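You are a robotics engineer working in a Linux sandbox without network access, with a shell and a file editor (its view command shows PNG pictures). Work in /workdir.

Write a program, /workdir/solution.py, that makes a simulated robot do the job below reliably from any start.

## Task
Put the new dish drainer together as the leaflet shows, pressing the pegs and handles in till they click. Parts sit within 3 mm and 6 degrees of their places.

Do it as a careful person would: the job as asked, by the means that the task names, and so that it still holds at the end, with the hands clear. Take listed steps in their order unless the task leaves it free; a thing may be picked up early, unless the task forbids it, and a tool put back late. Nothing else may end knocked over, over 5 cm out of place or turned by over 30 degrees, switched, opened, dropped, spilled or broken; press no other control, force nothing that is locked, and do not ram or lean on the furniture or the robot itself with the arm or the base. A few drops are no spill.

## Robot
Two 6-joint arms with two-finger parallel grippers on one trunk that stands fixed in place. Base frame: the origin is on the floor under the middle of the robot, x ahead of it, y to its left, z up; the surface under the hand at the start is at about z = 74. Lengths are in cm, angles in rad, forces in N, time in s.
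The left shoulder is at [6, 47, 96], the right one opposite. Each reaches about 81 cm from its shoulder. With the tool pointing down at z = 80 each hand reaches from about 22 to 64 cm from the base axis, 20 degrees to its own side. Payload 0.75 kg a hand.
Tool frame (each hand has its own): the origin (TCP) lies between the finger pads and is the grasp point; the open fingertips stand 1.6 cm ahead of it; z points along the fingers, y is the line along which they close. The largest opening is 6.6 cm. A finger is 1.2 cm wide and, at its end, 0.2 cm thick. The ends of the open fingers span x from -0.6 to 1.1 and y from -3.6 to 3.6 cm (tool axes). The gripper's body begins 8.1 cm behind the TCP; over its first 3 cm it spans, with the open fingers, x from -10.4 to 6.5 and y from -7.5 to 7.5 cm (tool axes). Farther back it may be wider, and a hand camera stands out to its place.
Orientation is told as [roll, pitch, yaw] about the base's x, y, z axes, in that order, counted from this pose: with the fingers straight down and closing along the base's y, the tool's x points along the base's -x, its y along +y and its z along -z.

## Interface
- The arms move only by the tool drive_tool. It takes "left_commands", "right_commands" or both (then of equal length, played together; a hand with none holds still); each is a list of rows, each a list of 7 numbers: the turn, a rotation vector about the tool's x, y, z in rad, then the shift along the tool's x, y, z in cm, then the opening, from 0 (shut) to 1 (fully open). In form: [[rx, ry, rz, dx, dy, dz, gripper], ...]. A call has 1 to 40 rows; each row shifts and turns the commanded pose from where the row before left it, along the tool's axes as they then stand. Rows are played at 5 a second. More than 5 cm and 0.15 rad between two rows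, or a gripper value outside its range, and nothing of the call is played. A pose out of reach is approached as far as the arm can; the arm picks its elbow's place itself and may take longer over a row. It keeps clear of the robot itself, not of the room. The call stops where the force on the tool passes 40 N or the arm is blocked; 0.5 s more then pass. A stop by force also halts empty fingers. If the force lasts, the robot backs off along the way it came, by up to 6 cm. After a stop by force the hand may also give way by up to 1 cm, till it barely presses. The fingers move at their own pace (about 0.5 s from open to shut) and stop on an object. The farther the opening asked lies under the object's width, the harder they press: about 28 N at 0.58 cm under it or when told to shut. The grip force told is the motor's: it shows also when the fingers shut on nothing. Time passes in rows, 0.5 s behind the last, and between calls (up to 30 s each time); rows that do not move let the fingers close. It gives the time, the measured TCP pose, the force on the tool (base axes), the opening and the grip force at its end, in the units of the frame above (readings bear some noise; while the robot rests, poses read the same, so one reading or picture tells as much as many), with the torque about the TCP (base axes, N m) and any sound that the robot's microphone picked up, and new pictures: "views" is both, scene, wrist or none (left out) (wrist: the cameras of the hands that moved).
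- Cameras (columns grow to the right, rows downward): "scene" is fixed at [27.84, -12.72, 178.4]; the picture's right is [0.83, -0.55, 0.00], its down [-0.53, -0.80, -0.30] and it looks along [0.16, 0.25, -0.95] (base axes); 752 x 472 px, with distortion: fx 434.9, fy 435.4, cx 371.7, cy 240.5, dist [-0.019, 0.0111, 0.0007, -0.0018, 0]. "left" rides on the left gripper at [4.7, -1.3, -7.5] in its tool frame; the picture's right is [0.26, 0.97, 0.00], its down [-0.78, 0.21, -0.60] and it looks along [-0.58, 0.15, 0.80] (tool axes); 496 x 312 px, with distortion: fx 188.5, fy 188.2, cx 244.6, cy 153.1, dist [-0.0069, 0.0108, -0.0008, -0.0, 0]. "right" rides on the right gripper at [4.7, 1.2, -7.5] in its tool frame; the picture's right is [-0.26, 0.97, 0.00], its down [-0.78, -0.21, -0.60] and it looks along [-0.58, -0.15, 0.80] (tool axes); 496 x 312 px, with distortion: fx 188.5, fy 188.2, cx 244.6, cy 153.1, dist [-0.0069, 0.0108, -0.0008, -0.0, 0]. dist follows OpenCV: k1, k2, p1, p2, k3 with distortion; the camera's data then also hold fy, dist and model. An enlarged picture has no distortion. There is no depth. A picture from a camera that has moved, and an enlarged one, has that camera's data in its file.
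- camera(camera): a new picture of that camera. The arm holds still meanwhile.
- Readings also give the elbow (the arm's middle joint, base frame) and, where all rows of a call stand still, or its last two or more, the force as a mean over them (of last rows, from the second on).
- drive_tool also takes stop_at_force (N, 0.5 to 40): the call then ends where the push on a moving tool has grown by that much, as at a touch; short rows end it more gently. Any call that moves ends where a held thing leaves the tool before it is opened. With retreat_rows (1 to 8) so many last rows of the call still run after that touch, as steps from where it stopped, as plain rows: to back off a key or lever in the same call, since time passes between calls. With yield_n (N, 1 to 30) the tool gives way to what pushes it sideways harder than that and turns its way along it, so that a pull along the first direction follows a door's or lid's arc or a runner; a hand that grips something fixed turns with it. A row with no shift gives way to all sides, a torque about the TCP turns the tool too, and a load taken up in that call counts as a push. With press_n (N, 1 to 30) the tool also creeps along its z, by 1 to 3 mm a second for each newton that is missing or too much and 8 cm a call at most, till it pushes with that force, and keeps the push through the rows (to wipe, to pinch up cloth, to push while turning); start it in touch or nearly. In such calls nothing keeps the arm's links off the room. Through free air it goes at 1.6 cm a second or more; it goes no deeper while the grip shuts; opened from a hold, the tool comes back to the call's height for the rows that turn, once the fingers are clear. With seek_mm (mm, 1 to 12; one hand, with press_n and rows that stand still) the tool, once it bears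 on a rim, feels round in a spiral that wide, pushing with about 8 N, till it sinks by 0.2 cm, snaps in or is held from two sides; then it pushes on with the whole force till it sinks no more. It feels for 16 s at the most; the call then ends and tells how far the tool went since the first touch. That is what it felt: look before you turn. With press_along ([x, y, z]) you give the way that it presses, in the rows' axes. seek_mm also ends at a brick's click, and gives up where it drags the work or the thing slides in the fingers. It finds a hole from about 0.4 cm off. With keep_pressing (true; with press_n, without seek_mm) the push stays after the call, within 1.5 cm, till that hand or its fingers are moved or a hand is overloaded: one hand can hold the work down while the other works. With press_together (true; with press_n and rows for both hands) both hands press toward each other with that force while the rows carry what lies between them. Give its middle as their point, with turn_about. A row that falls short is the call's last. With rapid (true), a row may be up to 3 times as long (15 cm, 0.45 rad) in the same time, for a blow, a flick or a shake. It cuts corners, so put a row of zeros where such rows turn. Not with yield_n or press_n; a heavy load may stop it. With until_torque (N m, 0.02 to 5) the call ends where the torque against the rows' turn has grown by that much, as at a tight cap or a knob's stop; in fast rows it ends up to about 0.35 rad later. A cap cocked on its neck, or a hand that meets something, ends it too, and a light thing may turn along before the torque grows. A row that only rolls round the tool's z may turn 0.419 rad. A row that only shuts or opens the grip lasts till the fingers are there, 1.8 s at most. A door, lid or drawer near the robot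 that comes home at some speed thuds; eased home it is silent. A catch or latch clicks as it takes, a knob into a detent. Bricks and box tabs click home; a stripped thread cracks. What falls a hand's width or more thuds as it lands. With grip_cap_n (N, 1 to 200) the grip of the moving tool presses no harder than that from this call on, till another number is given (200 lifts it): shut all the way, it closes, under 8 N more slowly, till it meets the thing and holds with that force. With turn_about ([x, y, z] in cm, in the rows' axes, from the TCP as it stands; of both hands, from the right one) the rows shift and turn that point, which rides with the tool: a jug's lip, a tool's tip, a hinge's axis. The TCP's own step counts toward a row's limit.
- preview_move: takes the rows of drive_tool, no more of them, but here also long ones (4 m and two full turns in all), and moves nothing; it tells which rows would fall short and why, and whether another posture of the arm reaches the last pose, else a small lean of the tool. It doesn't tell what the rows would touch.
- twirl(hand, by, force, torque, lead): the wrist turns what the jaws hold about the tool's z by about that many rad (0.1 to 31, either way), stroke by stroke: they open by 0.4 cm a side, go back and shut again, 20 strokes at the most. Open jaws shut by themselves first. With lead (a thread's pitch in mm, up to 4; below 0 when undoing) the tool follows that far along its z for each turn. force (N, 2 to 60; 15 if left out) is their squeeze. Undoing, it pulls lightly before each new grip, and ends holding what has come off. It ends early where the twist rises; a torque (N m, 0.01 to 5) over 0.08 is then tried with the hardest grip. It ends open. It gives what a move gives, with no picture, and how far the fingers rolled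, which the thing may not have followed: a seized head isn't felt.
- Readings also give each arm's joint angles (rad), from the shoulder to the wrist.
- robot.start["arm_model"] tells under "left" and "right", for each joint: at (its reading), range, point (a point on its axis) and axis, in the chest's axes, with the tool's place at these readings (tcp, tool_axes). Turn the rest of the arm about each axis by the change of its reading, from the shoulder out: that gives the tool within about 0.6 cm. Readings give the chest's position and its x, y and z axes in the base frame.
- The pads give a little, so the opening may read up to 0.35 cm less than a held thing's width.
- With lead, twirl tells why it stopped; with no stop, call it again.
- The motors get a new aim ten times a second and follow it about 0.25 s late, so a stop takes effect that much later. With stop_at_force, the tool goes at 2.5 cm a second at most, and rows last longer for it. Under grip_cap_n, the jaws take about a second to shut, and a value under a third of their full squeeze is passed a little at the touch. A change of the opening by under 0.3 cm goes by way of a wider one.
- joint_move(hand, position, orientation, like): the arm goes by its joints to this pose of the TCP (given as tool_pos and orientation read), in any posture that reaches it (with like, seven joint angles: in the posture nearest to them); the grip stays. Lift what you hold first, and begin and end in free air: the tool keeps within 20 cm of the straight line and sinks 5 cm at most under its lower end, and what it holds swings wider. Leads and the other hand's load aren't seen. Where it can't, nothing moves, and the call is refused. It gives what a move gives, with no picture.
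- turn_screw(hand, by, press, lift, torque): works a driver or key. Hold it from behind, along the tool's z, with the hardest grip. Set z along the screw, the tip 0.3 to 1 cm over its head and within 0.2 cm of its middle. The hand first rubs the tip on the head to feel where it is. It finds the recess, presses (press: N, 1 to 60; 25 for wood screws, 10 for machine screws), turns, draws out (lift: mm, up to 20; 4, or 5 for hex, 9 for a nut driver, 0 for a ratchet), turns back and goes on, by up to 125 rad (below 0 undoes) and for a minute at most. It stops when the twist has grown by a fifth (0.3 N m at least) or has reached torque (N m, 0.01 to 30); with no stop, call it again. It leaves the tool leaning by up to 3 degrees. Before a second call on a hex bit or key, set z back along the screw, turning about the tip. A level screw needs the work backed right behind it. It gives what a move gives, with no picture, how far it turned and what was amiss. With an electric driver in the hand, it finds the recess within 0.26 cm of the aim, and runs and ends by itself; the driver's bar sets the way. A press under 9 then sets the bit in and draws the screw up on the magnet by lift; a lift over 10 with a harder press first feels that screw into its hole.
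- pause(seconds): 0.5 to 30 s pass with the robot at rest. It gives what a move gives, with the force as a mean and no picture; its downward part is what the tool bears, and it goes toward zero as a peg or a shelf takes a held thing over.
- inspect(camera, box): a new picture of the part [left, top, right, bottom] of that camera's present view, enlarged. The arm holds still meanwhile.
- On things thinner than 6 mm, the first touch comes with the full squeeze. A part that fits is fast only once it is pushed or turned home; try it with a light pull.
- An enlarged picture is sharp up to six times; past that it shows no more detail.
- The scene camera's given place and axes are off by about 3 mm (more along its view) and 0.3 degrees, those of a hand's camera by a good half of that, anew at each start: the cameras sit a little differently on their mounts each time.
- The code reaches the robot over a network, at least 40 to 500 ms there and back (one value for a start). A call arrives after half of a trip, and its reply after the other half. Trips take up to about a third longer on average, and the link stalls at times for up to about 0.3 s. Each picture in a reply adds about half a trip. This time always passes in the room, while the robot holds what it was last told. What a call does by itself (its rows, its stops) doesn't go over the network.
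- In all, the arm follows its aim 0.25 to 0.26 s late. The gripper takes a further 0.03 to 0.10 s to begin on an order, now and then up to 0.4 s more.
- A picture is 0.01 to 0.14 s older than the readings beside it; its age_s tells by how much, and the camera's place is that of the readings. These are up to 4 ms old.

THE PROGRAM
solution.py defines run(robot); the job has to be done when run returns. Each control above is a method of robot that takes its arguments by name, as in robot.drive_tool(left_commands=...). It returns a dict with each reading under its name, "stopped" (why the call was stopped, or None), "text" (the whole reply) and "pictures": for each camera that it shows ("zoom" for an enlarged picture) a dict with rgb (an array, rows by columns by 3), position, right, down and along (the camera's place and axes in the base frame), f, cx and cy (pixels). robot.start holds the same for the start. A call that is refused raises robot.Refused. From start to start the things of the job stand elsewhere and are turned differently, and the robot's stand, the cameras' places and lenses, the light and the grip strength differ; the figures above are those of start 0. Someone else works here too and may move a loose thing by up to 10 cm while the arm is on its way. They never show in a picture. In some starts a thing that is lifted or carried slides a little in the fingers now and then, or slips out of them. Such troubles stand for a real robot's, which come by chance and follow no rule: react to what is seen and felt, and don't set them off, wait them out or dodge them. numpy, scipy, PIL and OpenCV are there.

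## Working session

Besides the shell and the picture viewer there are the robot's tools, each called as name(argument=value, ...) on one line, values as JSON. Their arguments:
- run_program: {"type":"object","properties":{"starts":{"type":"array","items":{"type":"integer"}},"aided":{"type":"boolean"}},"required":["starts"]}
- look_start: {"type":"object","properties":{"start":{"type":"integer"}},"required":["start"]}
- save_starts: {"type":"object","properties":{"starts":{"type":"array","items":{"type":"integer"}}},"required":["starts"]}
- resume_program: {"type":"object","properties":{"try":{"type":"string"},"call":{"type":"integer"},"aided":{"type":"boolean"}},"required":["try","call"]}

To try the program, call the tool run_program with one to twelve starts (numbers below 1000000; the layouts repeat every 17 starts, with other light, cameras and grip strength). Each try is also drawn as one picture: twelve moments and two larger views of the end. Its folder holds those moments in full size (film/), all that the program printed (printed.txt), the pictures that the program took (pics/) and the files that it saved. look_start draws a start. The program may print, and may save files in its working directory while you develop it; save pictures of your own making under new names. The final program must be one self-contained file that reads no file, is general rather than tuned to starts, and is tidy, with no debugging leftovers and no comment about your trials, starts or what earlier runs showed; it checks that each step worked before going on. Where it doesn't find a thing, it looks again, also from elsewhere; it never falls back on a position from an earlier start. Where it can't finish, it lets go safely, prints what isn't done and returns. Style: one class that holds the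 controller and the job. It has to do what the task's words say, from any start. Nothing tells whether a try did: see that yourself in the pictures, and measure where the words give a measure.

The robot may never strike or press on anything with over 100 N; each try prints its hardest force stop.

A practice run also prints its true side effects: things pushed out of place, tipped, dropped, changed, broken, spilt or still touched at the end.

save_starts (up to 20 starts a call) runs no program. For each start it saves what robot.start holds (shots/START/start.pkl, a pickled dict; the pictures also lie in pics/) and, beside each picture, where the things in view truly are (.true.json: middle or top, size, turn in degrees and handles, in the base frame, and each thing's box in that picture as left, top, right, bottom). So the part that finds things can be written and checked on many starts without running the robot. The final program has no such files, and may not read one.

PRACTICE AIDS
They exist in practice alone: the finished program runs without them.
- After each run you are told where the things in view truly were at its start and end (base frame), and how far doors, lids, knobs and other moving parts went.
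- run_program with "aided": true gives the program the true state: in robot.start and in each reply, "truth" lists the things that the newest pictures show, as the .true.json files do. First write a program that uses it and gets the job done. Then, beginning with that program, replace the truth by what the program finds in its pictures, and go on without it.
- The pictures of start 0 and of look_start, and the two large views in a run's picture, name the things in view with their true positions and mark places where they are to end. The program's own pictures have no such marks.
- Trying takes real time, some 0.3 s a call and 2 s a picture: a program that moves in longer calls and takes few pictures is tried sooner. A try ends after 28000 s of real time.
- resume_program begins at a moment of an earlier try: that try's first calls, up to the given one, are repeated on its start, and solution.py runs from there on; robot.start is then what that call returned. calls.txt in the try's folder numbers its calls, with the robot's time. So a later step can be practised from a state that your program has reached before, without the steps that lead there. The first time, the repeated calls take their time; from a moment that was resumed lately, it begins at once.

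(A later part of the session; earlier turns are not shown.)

```bash
cd /workdir; wc -l dev/*.py; cat dev/f_job.py
```

```text
    83 dev/a_geom.py
    18 dev/b1.py
   159 dev/b_model.py
   158 dev/b_model_param.py
     3 dev/build.py
   281 dev/c_vision.py
    62 dev/cal0.py
    56 dev/cal1.py
    11 dev/cal2.py
   124 dev/d_arm.py
    41 dev/e1.py
   301 dev/e2.py
   228 dev/e3.py
   146 dev/e4.py
    40 dev/e5.py
   107 dev/e_survey.py
   214 dev/e_zplan.py
   146 dev/e_zz_stray.py
     4 dev/ed.py
  1065 dev/f_job.py
     7 dev/final.py
     7 dev/final0.py
   106 dev/g_dev.py
    19 dev/h1.py
    15 dev/h2.py
    10 dev/h3.py
    46 dev/h4.py
    31 dev/ld.py
    30 dev/lint.py
    38 dev/mot.py
    44 dev/p1.py
    17 dev/p2.py
    17 dev/p3.py
     9 dev/p4.py
    46 dev/p5.py
    18 dev/p6.py
    17 dev/p7.py
     7 dev/ps.py
     6 dev/q1.py
    26 dev/q10.py
    10 dev/q11.py
     9 dev/q12.py
    48 dev/q13.py
    12 dev/q14.py
     7 dev/q2.py
     9 dev/q3.py
    10 dev/q4.py
    51 dev/q5.py
    40 dev/q6.py
    56 dev/q7.py
    41 dev/q8.py
    37 dev/q9.py
    78 dev/r1.py
    19 dev/rect.py
    11 dev/s1.py
    18 dev/s2.py
    16 dev/s3.py
     9 dev/seg.py
    13 dev/seg2.py
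    13 dev/sheet.py
    17 dev/st.py
    25 dev/st2.py
    22 dev/st3.py
    16 dev/t1.py
    18 dev/t2.py
    18 dev/t3.py
    16 dev/t4.py
    20 dev/top.py
    22 dev/util.py
    27 dev/v1.py
    32 dev/v2.py
     9 dev/v3.py
    21 dev/v4.py
     6 dev/vc.py
     4 dev/vs.py
    26 dev/w1.py
    30 dev/w2.py
    10 dev/w3.py
    19 dev/w4.py
    16 dev/x1.py
    31 dev/x10.py
    30 dev/x11.py
    51 dev/x12.py
     9 dev/x2.py
    28 dev/x3.py
    14 dev/x4.py
    31 dev/x5.py
    17 dev/x6.py
    65 dev/x7.py
     1 dev/x8.py
     8 dev/x9.py
  4929 total


# ---------------------------------------------------------------- the job

WRIST_BOX = [90, 0, 406, 199]
# The empty hand comes over a thing with its TCP at this height.
HOVER_Z = TABLE_Z + 14.2
# A leaning hand stands back by this much times its lean to have the socket in view from high up.
STAND_BACK = 14.0
# From these places, on its own side, a hand looks for what the scene camera does not show.
LOOKOUTS = [(24, 44), (24, 16), (40, 30)]
# How far a view may correct the hand's pose (shift, turn): after a long way, after a short one, and to rule out a near miss.
ROUGHLY_KNOWN = [1.0, 1.0, 0.15, 0.05, 0.05, 0.06]
NEARLY_KNOWN = [0.08, 0.08, 0.04, 0.004, 0.004, 0.006]
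FAIRLY_KNOWN = [0.25, 0.25, 0.25, 0.012, 0.012, 0.02]
# The ways in which a held part may lie (along it, across it, up): how far it may be off, and the steps to try.
GRIPPED = [0.12, 0.12, 0.1, 0.03, 0.015, 0.015], np.zeros((1, 6))
CAUGHT = [0.2, 0.2, 0.2, 0.06, 0.06, 0.06], np.zeros((1, 6))
SLIDING = [0.01, 0.12, 0.5, 0.04, 0.004, 0.008], grid([0], [0], np.arange(-1.9, 0.5, 0.1), span(0.06, 0.03), [0], [0])
SWINGING = [0.01, 0.12, 0.03, 0.06, 0.12, 0.008], grid([0], [0], [0], span(0.12, 0.03), span(0.24, 0.02), [0])
# The same for a part that has been let go in its socket.
LEANING = [0.1, 0.1, 0.1, 0.06, 0.06, 0.03], grid([0], [0], [0], span(0.08, 0.02), span(0.08, 0.02), [0])
RAISED = [0.5, 0.5, 0.6, 0.08, 0.08, 0.03], grid(span(0.4, 0.4), [0], [0.3, 0.6, 1.2], span(0.12, 0.06), span(0.12, 0.06), [0])
# The same for a fallen part (across the line of sight, along it): as the scene camera has placed it, and as a hand's camera has.
GLIMPSED = [0.3, 0.3, 1.5, 0.3, 0.3, 0.06], grid(span(0.4, 0.4), span(0.4, 0.4), np.arange(-1.5, 3, 0.3), span(0.3, 0.15), span(0.3, 0.15), [0])
SIGHTED = [0.5, 0.5, 0.5, 0.08, 0.08, 0.08], grid(span(1.5, 0.15), span(1.5, 0.15), span(1, 0.5), [0], [0], span(0.1, 0.05))
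# Where a part's foot is slid over the rim of its socket: first across the part, then round a spiral.
SEARCH = [(0, 0), (0, 0.22), (0, -0.22)] + [((0.22 + 0.018 * k) * math.sin(k), -(0.22 + 0.018 * k) * math.cos(k)) for k in range(1, 16)]
# How many of these points are tried. A handle would swing in the fingers, so it is lifted and set down anew instead.
FEELS = dict(tall=3, low=3, cup=len(SEARCH), handle=1, peg=len(SEARCH))
# Where there is no other room to turn the base, it may push a tray this far from where that first stood.
NUDGE = 2.4
# So often a part that stands askew is taken hold of again, and one that has fallen is picked up.
REPAIRS, RESCUES = 4, 10
NAMES = dict(tall="tall hoop", low="low hoop", cup="cup", handle="handle", peg="peg", base="base", hoop_tray="hoops' tray", peg_tray="pegs' tray")


class DrainerJob:
    """Puts the drainer together. A step that does not work out raises RuntimeError."""

    def __init__(self, robot):
        self.robot, self.state = robot, robot.start
        self.arms = {}
        for hand in SHOULDER:
            read = self.read(hand)
            mount = inverse(read) @ make_view(robot.start["pictures"][hand]).T
            self.arms[hand] = SimpleNamespace(aim=read, opening=FULL_OPENING, sag=np.zeros(6), skew=np.zeros(6), parked=False, told_mount=mount, mount=mount)
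        self.dishes, self.tray_homes = {}, {}
        self.edge = self.open_ground = self.bare_table = self.backdrop = None
        # A part's host is a dish, a hand or None for the table; "at" is its pose there. It is astray from a fall till it stands in a proper place again.
        starts = [(kind, tray, flat(x, y, FLOOR_Z)) for tray in HOLDERS for kind, x, y in HOLDERS[tray]] + [("cup", None, None)] * 2
        self.parts = [SimpleNamespace(kind=kind, host=host, at=at, home=(host, at), seat=None, clicked=False, sure=False, astray=False,
                                      misses=0, repairs=0, rescues=0, spots=[], tried={hand: np.zeros(len(PINCHES[kind][1])) for hand in SHOULDER})
                      for kind, host, at in starts]
        self.troubles = self.drags = 0

    @property
    def filled(self):
        return [part.seat for part in self.parts if part.host == "base"]

    # ------------------------------------------------------------ moving

    def read(self, hand):
        return tool_pose(self.state[hand + "_tool_pos"], self.state[hand + "_orientation"])

    def skewed(self, hand, T, sign=1):
        """From poses as the motors read them to the true ones, or back."""
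        turn = flat(0, 0, 0, bearing(hand, T.reshape(-1, 4, 4).mean(0)))[:3, :3]
        return moved(T, sign * (self.arms[hand].skew.reshape(2, 3) @ turn.T).ravel())

    def tool(self, hand):
        return self.skewed(hand, self.read(hand))

    def effort(self, hand, tools, lift, margin=0.0):
        """What it costs the arm to come down to these poses from so high above them."""
        reads = self.skewed(hand, tools, -1)
        costs, near = strain(hand, lifted(reads, lift), margin), reads[..., 0, 3] < 31
        costs[near] += 50 * (body_gap(reads[near]) < 0)
        return costs

    def listen(self, reply):
        """Keeps track of the catches, which snap as they take and pop as they let go. A sound is put down to the part nearest to a hand."""
        for sound in re.findall("snap|click|pop", reply["text"]):
            parts = [p for p in self.parts if p.kind in CLICKING and p.host in ("base", *SHOULDER) and p.clicked == (sound == "pop")]
            if parts:
                part = min(parts, key=lambda p: min(math.dist(self.place_of(p)[:2, 3], self.tool(hand)[:2, 3]) for hand in SHOULDER))
                part.clicked, part.sure = not part.clicked, False
        self.note("", reply=reply)
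        return reply

    def drive(self, hand, aims):
        """Plays the aims with the hand's present opening."""
        arm = self.arms[hand]
        aims = [pose_of(hand, joints_of(hand, T)) for T in aims]
        rows = rows_through([arm.aim, *aims], arm.opening)
        for first in range(0, len(rows), 40):
            self.state = self.listen(self.robot.drive_tool(**{hand + "_commands": rows[first:first + 40]}, views="none"))
            if self.state["stopped"]:
                arm.aim = self.read(hand)
                raise RuntimeError(f"the {hand} arm was stopped: {self.state['stopped']}")
            if "out of reach" in self.state["text"]:
                arm.aim = self.resting_aim(hand)
                raise RuntimeError(f"the {hand} arm fell short")
        arm.aim = aims[-1]

    def track(self, hand, targets, pace, load=0.0):
        """Aims that take the tool on straight lines through true poses, leading each joint by its play, and the last joint angles."""
        arm = self.arms[hand]
        corners = [self.read(hand)] + [self.skewed(hand, T, -1) for T in targets]
        q, side, aims = joints_of(hand, corners[0]), np.zeros(6), []
        for A, B in zip(corners, corners[1:]):
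            for T in line(hand, A, B, pace):
                goal = joints_of(hand, T)
                turning = np.abs(goal - q) > 0.0008
                side, q = np.where(turning, np.sign(goal - q), side), np.where(turning, goal, q)
                aims.append(pose_of(hand, goal - arm.sag + load + play(goal) * side))
        return aims, goal

    def go(self, hand, *targets, pace=3.5, learn=0.0):
        """Through the poses. After a way through free air, this share of what is missing is put down to the joints' sag."""
        arm = self.arms[hand]
        aims, goal = self.track(hand, targets, pace)
        self.drive(hand, aims + aims[-1:] * 2 + [pose_of(hand, goal - arm.sag)])
        arm.sag += learn * np.clip(joints_of(hand, self.read(hand)) - goal, -0.02, 0.02)

    def settle(self, hand, target, point=(0, 0, 0), within=0.2):
        """Brings this point of the tool right over its place, unless something holds it up. Each joint comes from the side that a way down would take."""
        arm = self.arms[hand]
        sag, height = arm.sag.copy(), math.inf
        for gain in (0.8, 0.5, 0.4, 0.3):
            aims, goal = self.track(hand, [target], 1.2)
            lead = play(goal) * np.where(joints_of(hand, lifted(pose_of(hand, goal), -1)) - goal > -0.0008, 1, -1)
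            back, forth, middle = (pose_of(hand, goal - arm.sag + share * lead) for share in (-1.1, 1, 0))
            self.drive(hand, aims[:-1] + [back] * 3 + [forth] * 3 + [middle])
            arm.sag += gain * np.clip(joints_of(hand, self.read(hand)) - goal, -0.02, 0.02)
            miss = carry(self.tool(hand), point) - carry(target, point)
            self.note("settle", miss)
            if miss[2] > max(0.6, height - 0.2):
                arm.sag = sag
                break
            if math.hypot(*miss[:2]) < within and abs(miss[2]) < 0.3:
                break
            height = miss[2]

    def bear(self, hand, force, over):
        """Slides the tool, level, to over that pose while it bears down with this force; tells how far it sank."""
        height = self.tool(hand)[2, 3]
        target = lifted(over, height - over[2, 3])
        q = joints_of(hand, self.skewed(hand, target, -1))
        torque = joint_rates(hand, q)[2] * -force / 100
        slide, _ = self.track(hand, [target], 0.15, torque / STIFFNESS)
        down = pose_of(hand, q - self.arms[hand].sag + play(q) * np.clip(torque / 0.2, -1, 1) + torque / STIFFNESS)
        self.drive(hand, slide + slide[-1:] + [down] * 3)
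        return height - self.tool(hand)[2, 3]

    def lower(self, hand, over, least):
        """Lets the tool sink over that pose under a light push, till it rests on something or is down to this height."""
        for _ in range(8):
            if self.tool(hand)[2, 3] < least or self.bear(hand, 4, over) < 0.08:
                break
        self.relax(hand)

    def resting_aim(self, hand):
        return pose_of(hand, joints_of(hand, self.read(hand)) - self.arms[hand].sag)

    def relax(self, hand):
        self.drive(hand, [self.resting_aim(hand)] * 3)

    def set_opening(self, hand, opening):
        self.arms[hand].opening = opening
        self.drive(hand, [self.arms[hand].aim] * 3)
        return self.state[hand + "_opening"]

    def aloft(self, hand, T):
        """The pose over T in which the hand and what it holds are over everything."""
        part = self.held(hand)
        return lifted(T, max(HOVER_Z - T[2, 3], TABLE_Z + FLOOR_Z + CARRY - lowest(part.kind, T @ part.at) if part else -99))

    def rise(self, hand):
        """Straight up, gently at first."""
        T = self.tool(hand)
        way = self.aloft(hand, T)[2, 3] - T[2, 3]
        if way > 0.5:
            first, _ = self.track(hand, [lifted(T, min(way, 2.4))], 0.6)
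            rest, goal = self.track(hand, [lifted(T, way)], 1.6)
            self.drive(hand, first + rest[1:] + rest[-1:] + [pose_of(hand, goal - self.arms[hand].sag)])

    def gate(self, hand, x, y, z):
        """A pose on the hand's own side, with the wrist unturned."""
        place = x, math.copysign(y, SHOULDER[hand][1]), z
        return tool_pose(place, (0, 0, bearing(hand, pose(place))))

    def park(self, hand):
        """Takes the hand out of the scene camera's view and the other hand's way."""
        if not self.arms[hand].parked:
            self.rise(hand)
            self.go(hand, lifted(self.tool(hand), 1.5), self.gate(hand, 27, 26, 103), self.gate(hand, 12, 19, 102), self.gate(hand, -2, 21, 100))
            self.arms[hand].parked = True

    def travel(self, hand, T):
        """Over everything to a pose that is itself high enough."""
        arm = self.arms[hand]
        for other in SHOULDER.keys() - {hand}:
            self.park(other)
        self.rise(hand)
        gates = [self.gate(hand, 12, 19, 102), self.gate(hand, 27, 26, 103)] if arm.parked else [lifted(self.tool(hand), 1.5)]
        arm.parked = False
        self.go(hand, *gates, lifted(T, 2.0), T, learn=0.7)

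    # ------------------------------------------------------------ seeing

    def held(self, hand):
        return next((part for part in self.parts if part.host == hand), None)

    def place_of(self, part):
        if part.host in SHOULDER:
            return self.tool(part.host) @ part.at
        return self.dishes[part.host] @ part.at if part.host else part.at

    def standing(self, *but):
        """The parts (kind, pose) that stand on the table or in a dish."""
        return [(p.kind, self.place_of(p)) for p in self.parts if p.host not in SHOULDER and p.at is not None and not any(p is q for q in but)]

    def group(self, host):
        return [(host, self.dishes[host], -1)] + [(p.kind, self.place_of(p), 1.15) for p in self.parts if p.host == host]

    def look(self, camera, box=None):
        rows, columns, _ = self.robot.start["pictures"][camera]["rgb"].shape
        box = np.clip(box or [0, 0, columns, rows], 0, [columns, rows] * 2).astype(int).tolist()
        return make_view(self.listen(self.robot.inspect(camera=camera, box=box))["pictures"]["zoom"])

    def scene_zoom(self, point, half):
        return self.look("scene", box_round(make_view(self.robot.start["pictures"]["scene"]), point, half))

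    def scene_view(self):
        view = self.look("scene")
        for hand in SHOULDER:
            hide_arm(view, hand, self.read(hand), self.state[hand + "_elbow"])
        return view

    def find_mount(self, hand):
< truncated lines 335-899 >
..., self.state[hand + "_opening"], self.truth(None, None))
                if not 0.6 < math.hypot(*miss[:2]) + 15 * abs(miss[5]) < 4:
                    break
                self.drive(hand, [moved(arm.aim, miss * k / 3) for k in (1, 2, 3, 3, 3)])
        finally:
            self.relax(hand)
            T = self.tool(hand) @ inverse(G)
            self.dishes["base"] = flat(*T[:2, 3], TABLE_Z, yaw_of(T))
            self.set_opening(hand, width + 1.0)
            self.rise(hand)

    # ------------------------------------------------------------ fallen parts

    def handling(self, hand, part, tools):
        """What it costs the hand to take up or to put down a fallen part in each of these poses."""
        heights = np.max([(2 - 2 * self.open_ground) * (self.open_ground < 0)]
                         + [2.0 * (gaps_to(T, SHAPES[name].edges[:, :2].max(0), 1.6) < 0.5) for name, T in self.dishes.items()], axis=0)
        costs = 0.5 * (1 - tools[..., 2, 2].clip(None, 0) ** 2) + NEVER * (tools[..., 2, 2] > -0.38)
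        for cost_of in (lambda T: grounding(T, GRIP[part.kind][2], TABLE_Z + heights),
                        lambda T: np.maximum(self.effort(hand, T, 0), self.effort(hand, T, CARRY + 2)),
                        lambda T: crowding(T, GRIP[part.kind][2], balls_of(self.standing(part)))):
            able = costs < 5
            if able.any():
                costs[able] += cost_of(tools[able])
        return np.where(costs < 5, costs, NEVER)

    def ways_back(self, part):
        """Where a fallen part can be put, standing or lying, and what is left to do from there; and the same for each hand and style once it is held.

        A cup is done when it stands. Any part is done in a proper place, where only the usual grasps put it.
        """
        kind, (poses, styles), (room, floor) = part.kind, PINCHES[part.kind], self.room(part, [self.dishes["base"]])
        worths = [np.minimum(room, 6) - 0.08 * np.abs(far_from(SHOULDER[hand]) - 48) - 9 * (np.abs(MAP_Y) > 56) for hand in SHOULDER]
        places = np.array([flat(x, y, at_cells(floor, np.array([x, y])), yaw) @ resting(kind, tilt) for worth in worths
                           for x, y, _ in peaks(worth[None], 12, 6) for yaw in np.arange(16) * math.pi / 8 for tilt in (0, QUARTER)])
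        gaps = np.array([at_cells(room, carry(T, OUTLINES[kind])).min() for T in places])
        places, risks = (values[gaps >= min(0.7, gaps.max())] for values in (places, 0.4 * np.maximum(2.5 - gaps, 0)))
        risks += sum(np.linalg.norm(places[:, :2, 3] - spot, axis=1) < 4 for spot in part.spots)
        costs = np.stack([self.handling(hand, part, places[:, None, None] @ poses).min(2) for hand in SHOULDER], axis=1)
        left, direct, usual = np.where((places[:, 2, 2] > 0.9) & (kind == "cup"), 0, NEVER), np.full(costs.shape[1:], NEVER), GRASPS[kind][0]
        for (_, place), (row, hand) in itertools.product(self.proper_places(part), zip(direct, SHOULDER)):
            puts = self.grasp_costs(hand, part, place @ usual, GRIP[kind][3]).min(1)
            row[:len(usual)] = np.minimum(row[:len(usual)], np.where(puts < 10, puts, NEVER))
        for _ in range(4):
            onward = np.minimum((costs + (left + risks)[:, None, None]).min(0) + 0.5, direct) + styles + 0.5
            left = np.minimum(left, (costs + onward).min((1, 2)))
        return places, left + risks, dict(zip(SHOULDER, onward))

    def rescue(self, part):
        """Picks a fallen part up and puts it in a proper place, or a step nearer to one. The loose parts seated next to it are looked at again later."""
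        kind, poses, options = part.kind, PINCHES[part.kind][0], []
        part.at = levelled(kind, part.at) if kind == "peg" and tilt_of(part.at) > 1.3 else part.at
        rims = np.vstack([carry(lifted(T, -0.85), SHAPES[name].edges[:, :3]) for name, T in self.dishes.items()])
        rims, others = np.column_stack([rims, np.full(len(rims), 0.15)]), balls_of(self.standing(part))
        for hand, onward in self.ways_back(part)[2].items():
            tools = part.at @ poses
            picks = (self.handling(hand, part, tools) + crowding(tools, GRIP[kind][1], others)
                     + 0.5 * sum(crowding(tools, opening, rims) for opening in GRIP[kind][1:3]))
            totals = picks.min(1) + onward + part.tried[hand]
            style = np.argmin(totals)
            options.append((totals[style], hand, poses[style, np.argmin(picks[style])], style))
        cost, hand, G, style = min(options, key=lambda option: option[0])
        self.note("RESCUE", kind, hand, cost, int(style), math.degrees(tilt_of(part.at @ G @ TOOL_DOWN)))
        part.rescues += 1
        if cost > 30 or part.rescues > RESCUES:
            raise RuntimeError(f"the fallen {NAMES[kind]} cannot be picked up")
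        for other in self.parts:
            if other.host == "base" and not other.clicked and math.dist(self.place_of(other)[:2, 3], middle_of(kind, part.at)[:2]) < 7:
                other.sure, other.repairs = False, 0
        part.tried[hand][style] += 1.5
        part.usual = style < len(GRASPS[kind][1])
        self.pick_up(hand, part, G)
        part.tried[hand][style] -= 1.2
        self.deliver(hand, part)
        self.troubles = 0

    def sight_stray(self, hand, part):
        view = self.wrist_view(hand, box_round(self.look_round(hand), middle_of(part.kind, part.at), 8))
        T, score = fit_stray(view, part.kind, part.at, self.standing(part), view.T[:3, 3], *SIGHTED)
        self.note("stray", score, step_between(part.at, T), view=view)
        if score < 0.3:
            raise RuntimeError(f"the fallen {NAMES[part.kind]} is not where it was seen")
        part.at, _ = self.grounded(part, T, view.T[:3, 3])

    def pick_up(self, hand, part, G):
        """Shuts the hand on a part that lies anyhow, with the tool at G in the part's frame."""
        def above(height):
            T = part.at @ G
            way = height * unit(UP - T[2, 1] * T[:3, 1])
            return lifted(T, way[2], way[:2])

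        clear = 2.2 + carry(part.at, OUTLINES[part.kind])[:, 2].max() - (part.at @ G)[2, 3]
        self.arms[hand].opening = GRIP[part.kind][2]
        self.travel(hand, self.aloft(hand, above(clear + 2)))
        self.sight_stray(hand, part)
        self.go(hand, self.aloft(hand, above(clear + 2)), above(clear + 2), pace=1.6, learn=0.5)
        self.sight_stray(hand, part)
        self.settle(hand, above(clear), within=0.3)
        self.settle(hand, above(1.2), within=0.15)
        self.go(hand, part.at @ G, pace=0.3)
        part.fell = part.at
        self.shut_on(hand, part, part.at, G)

    def set_down(self, hand, part):
        """Puts the fallen part that the hand holds in the place from which least is left to do."""
        self.rise(hand)
        self.wrist_view(hand, None)
        places, left, _ = self.ways_back(part)
        places = places[:, None] @ SYMMETRIES[part.kind]
        costs = self.handling(hand, part, places @ inverse(part.at)) + left[:, None]
        costs[-1] += NEVER * (part.kind != "cup" and not part.usual)
        k, turn = np.unravel_index(np.argmin(costs), costs.shape)
        self.note("SET", part.kind, costs.min(), left[k], places[k, turn][:3, 3], math.degrees(tilt_of(places[k, turn])), math.degrees(tilt_of(places[k, turn] @ inverse(part.at) @ TOOL_DOWN)))
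        if costs.min() >= NEVER:
            self.put(hand, part, None, part.fell)
        elif part.kind != "cup" and k == len(places) - 1:
            self.put(hand, part, part.home[0], places[k, turn])
            part.astray = False
        else:
            self.put(hand, part, None, places[k, turn])
            part.astray = part.kind != "cup" or tilt_of(part.at) > 0.5

    # ------------------------------------------------------------ planning

    def plan(self):
        """The drags of the base and the seatings that finish the job, in the leaflet's order."""
        loose, trays = [p for p in self.parts if p.host != "base" and not p.astray], [self.dishes[tray] for tray in HOLDERS]
        cups = [p for p in loose if p.kind == "cup"]
        gaps = np.min([self.open_ground] + [gaps_to(T, (14.5, 11.5), 1.8) for T in trays], axis=0)
        bounds = np.min([self.open_ground + 0.6] + [gaps_to(T, (14.5, 11.5), 1.8) + NUDGE for T in self.tray_homes.values()], axis=0)
        near_cups = np.min([np.full(gaps.shape, 99.0)] + [gaps_to(cup.at, (2.6, 2.6), 0.6) for cup in cups], axis=0)
        lattice = base_lattice(self.dishes["base"], trays, gaps, bounds, near_cups, self.edge)
        heights = height_map(balls_of([(p.kind, self.place_of(p)) for p in loose if p.host]), trays)
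        margins, reaches = np.where(np.arange(len(lattice.poses)) == lattice.here, 0, 0.7), {}

        def reach(hand, seat):
            if (hand, seat) not in reaches:
                places = lattice.poses @ seat_pose(seat)
                near = (np.linalg.norm(places[:, :2, 3] - SHOULDER[hand][:2], axis=1) < 73) & (places[:, 0, 3] > self.edge + 0.5)
                bases, tools = lattice.poses[near], seat_pose(seat) @ GRASPS[seat[0]][0]
                costs = self.effort(hand, bases[:, None, None] @ tools, CARRY, margins[near, None, None]) if near.any() else np.zeros((0, *tools.shape[:2]))
                for k in np.ndindex(tools.shape[:2]):
                    able = costs[(..., *k)] < 6
                    costs[(able, *k)] += 3 * bumps(bases[able], tools[k], GRIP[seat[0]][3], heights)
                reaches[hand, seat] = near, costs
            return reaches[hand, seat]

        def seating(seat, part, done):
            kind, costs = seat[0], np.full(len(lattice.poses), NEVER)
            poses, styles = GRASPS[kind]
            crowd = crowding(seat_pose(seat) @ poses, GRIP[kind][3], balls_of([(other[0], seat_pose(other)) for other in done]))
            sources = np.array([self.place_of(p) for p in ([part] if part else loose) if p.kind == kind])
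            for hand in SHOULDER:
                picks = styles + self.effort(hand, sources[:, None, None] @ poses, CARRY).min(2).mean(0)
                if picks.min() < 8:
                    near, puts = reach(hand, seat)
                    costs[near] = np.minimum(costs[near], (puts + crowd + picks[:, None]).min((1, 2)))
            return np.where(costs < 10, costs, NEVER) + lattice.unease

        steps = []
        for kind in dict.fromkeys(seat[0] for seat in SEATS if seat not in self.filled):
            seats = [seat for seat in SEATS if seat[0] == kind and seat not in self.filled]
            parts = [cups, cups[::-1]] if kind == "cup" else [[None] * len(seats)]
            steps.append([list(zip(order, those)) for order in (seats, seats[::-1]) for those in parts])
        course = cheapest_course(lattice, hold_graph(lattice, heights, self.effort), steps, self.filled, seating, 1.5 * self.drags)
        self.note("PLAN", len(lattice.poses), *[(m.hand, m.hold[0][:2, 3], m.hold[2], m.path[-1][:2, 3], math.degrees(yaw_of(m.path[-1]))) if m.path else m.seat[0] + str(SEATS.index(m.seat)) for m in course])
        if not course:
            raise RuntimeError("no place for the base brings its seats within reach")
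        return course

    def in_the_way(self, cup, move):
        balls = balls_of([(cup.kind, cup.at)])
        return any(at_cells(gaps_to(T, (17, 11.5), 1.65), cup.at[:2, 3]) < 4.6 or clearance(T @ move.hold[0], FULL_OPENING, balls) < 1.2 for T in move.path)

    def follow(self, course):
        """Does the course up to and with its first drag, or till a fallen part is due."""
        for k, move in enumerate(course):
            if self.due_strays():
                return
            if not move.path:
                self.fit(move.seat, move.part)
                if move.seat not in self.filled:
                    raise RuntimeError(f"the {NAMES[move.seat[0]]} had to go back")
                continue
            for cup in [p for p in self.parts if p.kind == "cup" and not p.host]:
                if self.in_the_way(cup, move):
                    self.set_aside(cup, course[k:])
            self.drag(move.hand, move.hold, move.path)
            self.drags += 1
            return

    def advance(self):
        """Looks the table over and goes on with the job."""
        for hand in SHOULDER:
            self.leave_seated(hand)
            self.park(hand)
            self.check_grip(hand)
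        for part in self.parts:
            if part.misses > 1:
                self.lose(part)
        self.survey()
        loaded = [(hand, self.held(hand)) for hand in SHOULDER if self.held(hand)]
        if loaded:
            (self.set_down if loaded[0][1].astray else self.deliver)(*loaded[0])
        elif self.due_strays():
            self.rescue(min(self.due_strays(), key=lambda part: part.rescues))
        else:
            for part in self.doubtful():
                self.revisit(part)
            if len(self.filled) < len(SEATS):
                self.follow(self.plan())

    def doubtful(self):
        return [part for part in self.parts if part.host == "base" and not part.sure and part.repairs < REPAIRS]

    def leave_seated(self, hand):
        """Lets go of a part that stands in its socket, for a pull on it could lift the base."""
        part = self.held(hand)
        if part and part.goal is not None and self.stands_in(part, self.dishes["base"] @ part.goal):
            self.let_go(hand, part, "base", part.goal)

    def withdraw(self, hand):
        """Stands what the hand still holds where it came from, and takes the hand clear."""
        self.leave_seated(hand)
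        self.check_grip(hand)
        part = self.held(hand)
        if part and part.astray:
            self.set_down(hand, part)
        elif part:
            if tilt_of(part.at @ part.grasp) > 0.3:
                part.at = part.gripped = inverse(part.grasp)
            self.put(hand, part, None, self.home_of(hand, part))
        self.park(hand)

    def attempt(self, step, *arguments):
        """Tells whether the step worked out."""
        try:
            step(*arguments)
            return True
        except (RuntimeError, self.robot.Refused) as trouble:
            print(trouble)
            self.note("TROUBLE", str(trouble))
            self.troubles += 1
            return False

    def run(self):
        for hand in SHOULDER:
            self.attempt(self.find_mount, hand)
        while (len(self.filled) < len(SEATS) or self.doubtful()) and self.troubles < 6:
            self.attempt(self.advance)
        for hand in sorted(SHOULDER, key=lambda hand: not self.held(hand)):
            if not self.attempt(self.withdraw, hand):
                self.attempt(self.withdraw, hand)
        undone = [f"a {NAMES[part.kind]} does not sit in its socket" for part in self.parts if not part.sure]
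        print("Not done: " + "; ".join(undone) if undone else "The drainer is put together.")
        self.note("END", len(self.filled), self.verdict())


def run(robot):
    DrainerJob(robot).run()
```

```bash
cd /workdir; sed -n 236,540p dev/f_job.py
```

```text
        view = self.look("scene")
        for hand in SHOULDER:
            hide_arm(view, hand, self.read(hand), self.state[hand + "_elbow"])
        return view

    def find_mount(self, hand):
        """Finds where the hand's camera truly sits from where it sees the open fingers."""
        arm, view = self.arms[hand], self.look(hand)
        view.T = arm.told_mount
        steps = grid(span(0.5, 0.1), span(0.5, 0.1), span(0.7, 0.1), [0], [0], [0])
        E, score = register(view, [("fingers", np.eye(4), -9)], (), pose(view.T[:3, 3]), [0.2, 0.2, 0.3, 0.003, 0.003, 0.003], steps, 2)
        self.note("mount", hand, score, E[:3, 3])
        if score > 0.55:
            arm.mount = inverse(E) @ view.T

    def wrist_view(self, hand, box=WRIST_BOX):
        """A view of the hand's camera, in which a held part has been located."""
        arm, part, opening = self.arms[hand], self.held(hand), self.state[hand + "_opening"]
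        view = self.look(hand, box)
        view.read = view.T @ inverse(arm.told_mount)
        view.tool = self.skewed(hand, view.read)
        view.T = view.tool @ arm.mount
        if part:
            self.check_grip(hand)
            view.fingers = arm.mount, opening
            self.locate_held(view, part)
            view.fingers = None
            view.hidden |= grown(silhouette(view, part.kind, view.tool @ part.at), 2)
        hide_fingers(view, view.tool, opening)
        return view

    def look_out(self, hand, frame):
        """Holds the empty hand wide open at the origin of this level frame."""
        self.rise(hand)
        self.arms[hand].opening = FULL_OPENING
        self.travel(hand, frame @ TOOL_DOWN)

    def look_round(self, hand, missing=()):
        """The whole view of the hand's camera, set right by such dishes as it shows."""
        view = self.wrist_view(hand, None)
        things = [thing for name in self.dishes if name not in missing for thing in self.group(name)]
        if things:
            self.orient(hand, view, things, True)
        return view

    def table_views(self, missing=()):
        """Views of the table: first with the arms aside, then with each free hand held high."""
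        for hand in SHOULDER:
            self.park(hand)
        yield self.scene_view()
        for hand, (x, y) in [(hand, spot) for spot in LOOKOUTS for hand in ("right", "left") if not self.held(hand)]:
            self.look_out(hand, flat(x, math.copysign(y, SHOULDER[hand][1]), 101))
            yield self.scene_view()
            yield self.look_round(hand, missing)

    def survey(self):
        """Finds the base, the trays, the loose parts and the free ground."""
        dishes, cups, scene = ["base", *HOLDERS], [part for part in self.parts if not (part.host or part.astray)], None
        for view in self.table_views(dishes):
            masks = colours(view)
            scene = scene or (view, masks)
            self.edge = self.edge or table_edge(view, masks)
            for name in list(dishes):
                contents = [(p.kind, p.at) for p in self.parts if p.host == name]
                T, score = find_dish(view, masks, name, contents, [self.dishes[name]] if name in self.dishes else [], self.edge)
                self.note("survey", name, score, T[:2, 3], math.degrees(yaw_of(T)))
                if score > 0.36:
                    self.dishes[name] = T
                if score > 0.36 or not (contents or name == "base"):
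                    dishes.remove(name)
            if cups and not dishes:
                cups = self.find_cups(view, masks, cups, view is scene[0])
            self.note("view", view=view)
            if not cups and not dishes:
                break
        if dishes or (cups and not self.backdrop):
            raise RuntimeError(f"not in sight: {', '.join([NAMES[name] for name in dishes] + [cup.kind for cup in cups])}")
        for cup in cups:
            self.lose(cup)
        for part in self.strays():
            self.find_stray(part)
        if not any(part.astray for part in self.parts):
            self.backdrop = backdrop(scene[0], self.standing(), self.dishes["base"], self.backdrop, self.edge)
        for tray in HOLDERS:
            if tray not in self.tray_homes or math.dist(self.tray_homes[tray][:2, 3], self.dishes[tray][:2, 3]) > 2 * NUDGE:
                self.tray_homes[tray] = self.dishes[tray]
        self.open_ground, self.bare_table = ground(*scene, self.standing() + list(self.dishes.items()), self.edge)

    def find_cups(self, view, masks, cups, zoom):
        """Gives these cups the places of the cups that the view shows; tells which are left over."""
        others, found = [(kind, T, -1) for kind, T in self.standing(*cups)], []
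        for x, y in cup_guesses(view, masks):
            inside = [name for name, T in self.dishes.items() if (np.abs(carry(inverse(T), (x, y, 0))[:2]) < SHAPES[name].edges[:, :2].max(0) - 1.5).all()]
            if "base" not in inside and x > self.edge:
                fits = [fit_flat(view, "cup", [], flat(x, y, TABLE_Z + FLOOR_Z * bool(inside), yaw), others, 1.5, 0.2) for yaw in (0, 0.52, 1.05)]
                found.append(max(fits, key=lambda fit: fit[1]))
        cups, last = list(cups), [cup.at[:2, 3] for cup in cups if cup.at is not None]
        for T, score in sorted(found, key=lambda fit: -fit[1] - 0.3 * any(math.dist(fit[0][:2, 3], point) < 2 for point in last)):
            if cups and score > 0.35 and all(math.dist(T[:2, 3], P[:2, 3]) > 5 for kind, P in self.standing(*cups) if kind == "cup"):
                cup = cups.pop(int(np.argmin([0 if cup.at is None else math.dist(cup.at[:2, 3], T[:2, 3]) for cup in cups])))
                cup.at = fit_flat(self.scene_zoom(T[:3, 3] + 5 * UP, 10), "cup", [], T, others, 0.6, 0.2, 4)[0] if zoom else T
                self.note("survey cup", score, cup.at[:3, 3], math.degrees(yaw_of(cup.at)))
        return cups

    def strays(self):
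        return [part for part in self.parts if part.astray and not part.host]

    def due_strays(self):
        """The fallen parts to pick up now. One that lies among others of its kind in their holders is easier to get at when those are gone."""
        return [part for part in self.strays() if self.troubles > 1 or not any(
            p.kind == part.kind and p.host in HOLDERS and math.dist(self.place_of(p)[:2, 3], middle_of(part.kind, part.at)[:2]) < 7 for p in self.parts)]

    def find_stray(self, part):
        """Finds how a fallen part lies. What one view suggests is checked enlarged, and from the side by a hand's camera."""
        kind, known, eye = part.kind, self.standing(part), np.array(self.robot.start["pictures"]["scene"]["position"])
        for view in self.table_views():
            guesses = sightings(view, self.backdrop, kind, known) + [part.at] * (part.at is not None)
            self.note("sightings", kind, *[(middle_of(kind, T), tilt_of(T)) for T in guesses], self.truth(None, kind), view=view)
            part.at = None
            while guesses:
                middle = middle_of(kind, guesses[0])
                here, guesses = ([T for T in guesses if (math.dist(middle_of(kind, T), middle) < 6) == near] for near in (True, False))
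                zoom, side, fits = self.scene_zoom(middle, 11), self.side_view(middle), []
                for T in here:
                    T, _ = fit_stray(zoom, kind, T, known, eye, [0.4, 0.4, 0.7, 0.2, 0.2, 0.2])
                    T, score = fit_stray(side, kind, T, known, eye, *GLIMPSED)
                    fits.append((score, fit_stray(zoom, kind, T, known, eye, [0.4, 0.4, 0.05, 0.02, 0.02, 0.02])[1], T))
                *scores, T = max(fits, key=lambda fit: fit[0] + fit[1])
                self.note("FOUND", kind, *[(a, b, middle_of(kind, T), math.degrees(tilt_of(T))) for a, b, T in fits], view=side)
                if sum(scores) > 0.9 and scores[0] > 0.35 and lowest(kind, T) > TABLE_Z - 1.2:
                    self.place_stray(part, right_way_round(side, right_way_round(zoom, T)) if kind == "cup" else T, eye)
                    return
        raise RuntimeError(f"the fallen {NAMES[kind]} is not in sight")

    def grounded(self, part, T, eye):
        """The pose moved along the line of sight till the part is not sunk in the ground, and rests on it where that is free; and whether it is."""
        room, floor = self.room(part, [self.dishes["base"]])
        free = at_cells(room, carry(T, OUTLINES[part.kind])).min() > 0
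        T = levelled(part.kind, T) if free else T
        outline = carry(T, OUTLINES[part.kind])
        way = (at_cells(floor, outline) - outline[:, 2]).max()
        step = (eye - T[:3, 3]) / (eye[2] - T[2, 3]) * (way if free else max(way, 0))
        return lifted(T, step[2], step[:2]), free

    def place_stray(self, part, T, eye):
        """Notes where a fallen part was seen. It may stand in a proper place, as a cup does that stands upright on free ground."""
        part.at, free = self.grounded(part, T, eye)
        part.astray = not (free and part.kind == "cup" and tilt_of(part.at) < 0.1)
        for host, place in self.proper_places(part):
            if min(np.linalg.norm(step_between(place @ turn, T) * [1, 1, 1, 4, 4, 4]) for turn in SYMMETRIES[part.kind]) < 1:
                part.host, part.astray = host, False
                part.at = part.goal = inverse(self.dishes[host]) @ place
        self.note("PLACED", part.kind, part.host, part.astray, free, step_between(T, self.place_of(part)), math.degrees(tilt_of(part.at)))

    def side_view(self, point):
        """A view of this point, aslant from above, by the nearest free hand."""
        hand = min(SHOULDER, key=lambda hand: math.dist(point, SHOULDER[hand]) + 99 * bool(self.held(hand)))
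        far = np.clip(math.dist(point[:2], SHOULDER[hand][:2]) - 9, 22, 50)
        self.look_out(hand, flat(*SHOULDER[hand], bearing(hand, pose(point))) @ pose((far, 0, 0)))
        return self.wrist_view(hand, box_round(self.look_round(hand), point, 9))

    def locate_held(self, view, part):
        """Finds how the part lies in the fingers.

        The first view, taken before it is lifted, shows how it was gripped. From there it may slide
        down on its way; and once it has touched something, it may have swung about the pads.
        """
        P = view.tool @ (part.at if part.gripped is None else part.gripped)
        frame, along = view.tool @ pose(PINCH), unit(np.cross(view.tool[:3, 1], P[:3, 2]))
        frame[:3, :3] = np.column_stack([along, np.cross(P[:3, 2], along), P[:3, 2]])
        ways = [CAUGHT if part.astray else GRIPPED] if part.gripped is None else [SLIDING, SWINGING][: 1 + part.touched]
        things, fits = [(part.kind, P, TABLE_Z + MOUTH_Z - P[2, 3] - 0.3)], []
        for spread, steps in ways:
            steps = steps[steps[:, 2] > GRIP[part.kind][0] - TALL[part.kind] - 1]
            fits.append(register(view, things, (), frame, spread, steps_in(frame, steps), 3))
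        self.note("held", *[x for E, score in fits for x in (score, step_between(np.eye(4), inverse(frame) @ E @ frame))])
        E, score = max(fits, key=lambda fit: fit[1])
        if score > 0.3:
            part.at = inverse(view.tool) @ E @ P
        if part.gripped is None or part.touched:
            part.gripped = part.at
        part.unseen = 0 if score > 0.2 else part.unseen + 1
        if part.unseen > 1 and part.usual and not part.clicked:
            part.usual = False
            raise RuntimeError(f"it cannot be seen how the {NAMES[part.kind]} lies in the fingers")

    def orient(self, hand, view, things, wide):
        """Finds how the hand truly stands from where its view shows these things; tells whether they were seen there."""
        told, best = (view.tool, view.T), -1
        turns = grid(span(0.14, 0.014), span(0.14, 0.014), span(0.12, 0.03))
        first = (ROUGHLY_KNOWN, np.hstack([np.cross(turns, view.tool[:3, 3] - view.T[:3, 3]), turns]), 4) if wide else (NEARLY_KNOWN,)
        for search in (first, (FAIRLY_KNOWN, np.random.default_rng(0).normal(size=(5000, 6)) * FAIRLY_KNOWN, 3)):
            E, score = register(view, things, (), pose(view.tool[:3, 3]), *search)
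            if score > best + 0.05:
                view.tool, view.T, best = inverse(E) @ view.tool, inverse(E) @ view.T, score
            if best > 0.72:
                break
        skew = step_between(view.read, view.tool).reshape(2, 3) @ flat(0, 0, 0, bearing(hand, view.read))[:3, :3]
        self.note("hand", things[0][0], best, skew.ravel(), view=view)
        if best < (0.45 if wide and not self.troubles else 0.33) or np.linalg.norm(skew[0]) > 3.5 or np.linalg.norm(skew[1]) > 0.28:
            view.tool, view.T = told
            return False
        self.arms[hand].skew = skew.ravel()
        return True

    def sight(self, hand, things, wide=False):
        """A view of the hand's camera, by which the hand has been set right against these things."""
        view = self.wrist_view(hand)
        if not self.orient(hand, view, things, wide):
            raise RuntimeError(f"the {NAMES[things[0][0]]} is not where it was")
        return view

    # ------------------------------------------------------------ handling

    def lose(self, part):
        """Notes that a part is no longer where it was, unless its catch holds it."""
        part.misses, part.sure = 0, False
        if part.clicked:
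            part.host, part.at, part.astray = "base", part.goal, False
        else:
            part.host, part.at, part.astray = None, None if part.host in SHOULDER else self.place_of(part), True

    def check_grip(self, hand):
        part = self.held(hand)
        if part and self.state[hand + "_opening"] < GRIP[part.kind][1] / 2:
            self.lose(part)
            raise RuntimeError(f"the {NAMES[part.kind]} has slipped out of the fingers")

    def hover(self, hand, T, things):
        """Brings the empty hand high over T and sets it right by the sight of these things; gives that pose."""
        high = self.aloft(hand, T)
        self.travel(hand, high)
        self.sight(hand, things, wide=True)
        return high

    def come_over(self, hand, T, things, opening, height):
        """Brings the open hand to this height over T by the sight of these things; gives the last view."""
        self.rise(hand)
        self.arms[hand].opening = opening
        self.go(hand, self.hover(hand, T, things), lifted(T, height), pace=1.6, learn=0.5)
        return self.sight(hand, things)

    def gape(self, part, host):
        return GRIP[part.kind][3 if host == "base" else 2]

    def grasp(self, hand, part, G):
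        """Shuts the hand on the part, with the tool at G in the part's frame."""
        kind, P, opening = part.kind, self.place_of(part), self.gape(part, part.host)
        clear = TALL[kind] - GRIP[kind][0] + 1.3
        part.misses += 1
        view = self.come_over(hand, P @ G, self.group(part.host) if part.host else [(kind, P, 0.8)], opening, clear + 1.4)
        if part.host:
            E, score = register(view, [(kind, P, 1.15)], (), P, [0.1, 0.1, 0.02, 0.02, 0.02, 0.02])
            self.note("part", score, step_between(P, E @ P))
            if score < 0.3:
                raise RuntimeError(f"the {NAMES[kind]} is not where it should stand")
            P = E @ P
        self.settle(hand, lifted(P @ G, clear + 0.8), within=0.3)
        self.settle(hand, P @ G)
        part.usual = True
        self.shut_on(hand, part, P, G)

    def shut_on(self, hand, part, P, G):
        """Shuts the fingers on the part that lies at P, and looks how they hold it."""
        at, opening = inverse(self.tool(hand)) @ P, self.arms[hand].opening
        try:
            width = self.set_opening(hand, 0)
            self.note("grip", width, self.state[hand + "_grip_force"])
            if abs(width - GRIP[part.kind][1]) > 0.4:
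                raise RuntimeError(f"the fingers missed the {NAMES[part.kind]}")
        except RuntimeError:
            self.set_opening(hand, opening)
            raise
        at[1, 3] -= carry(at @ G, PINCH)[1]
        if part.host != "base":
            part.source, part.goal, part.rounds = P, None, 0
        part.host, part.hand, part.at, part.grasp = hand, hand, at, G
        part.gripped, part.touched, part.misses, part.unseen = None, False, 0, 0
        self.wrist_view(hand, None if part.astray else WRIST_BOX)

    def aim(self, part, place, height, aside=(0, 0)):
        """The tool's pose that holds the part so high over the place, and so far aside in the place's axes."""
        return lifted(place @ pose((*aside, 0)), height) @ inverse(part.at)

    def offset(self, part, place):
        """How the part lies off the place, in the place's axes."""
        return step_between(np.eye(4), inverse(place) @ self.place_of(part))

    def seen_offset(self, hand, part, host, place):
        self.sight(hand, self.group(host))
        self.note("seen", self.offset(part, place), self.truth(part, place))
        return self.offset(part, place)

    def insert(self, hand, part, host, place):
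        """Brings the held part over the dish's socket at this place, and sets it in."""
        if np.linalg.norm(self.offset(part, place)[:3]) > 2:
            high = self.aim(part, place, CARRY)
            self.travel(hand, lifted(high, 0, -STAND_BACK * high[:2, 2]))
            self.sight(hand, self.group(host), wide=True)
            self.go(hand, self.aim(part, place, CARRY), self.aim(part, place, 3.0), pace=1.5, learn=0.5)
        for attempt in range(8 if FEELS[part.kind] == 1 else 4):
            if self.offset(part, place)[2] < 2:
                self.relax(hand)
                self.go(hand, lifted(self.tool(hand), 2.8 - self.offset(part, place)[2]), pace=0.5)
            middle = 0.6 * np.array(SEARCH[max(0, attempt - 1)]) if FEELS[part.kind] == 1 else np.array([0.2 * wrap(attempt, 3), 0])
```

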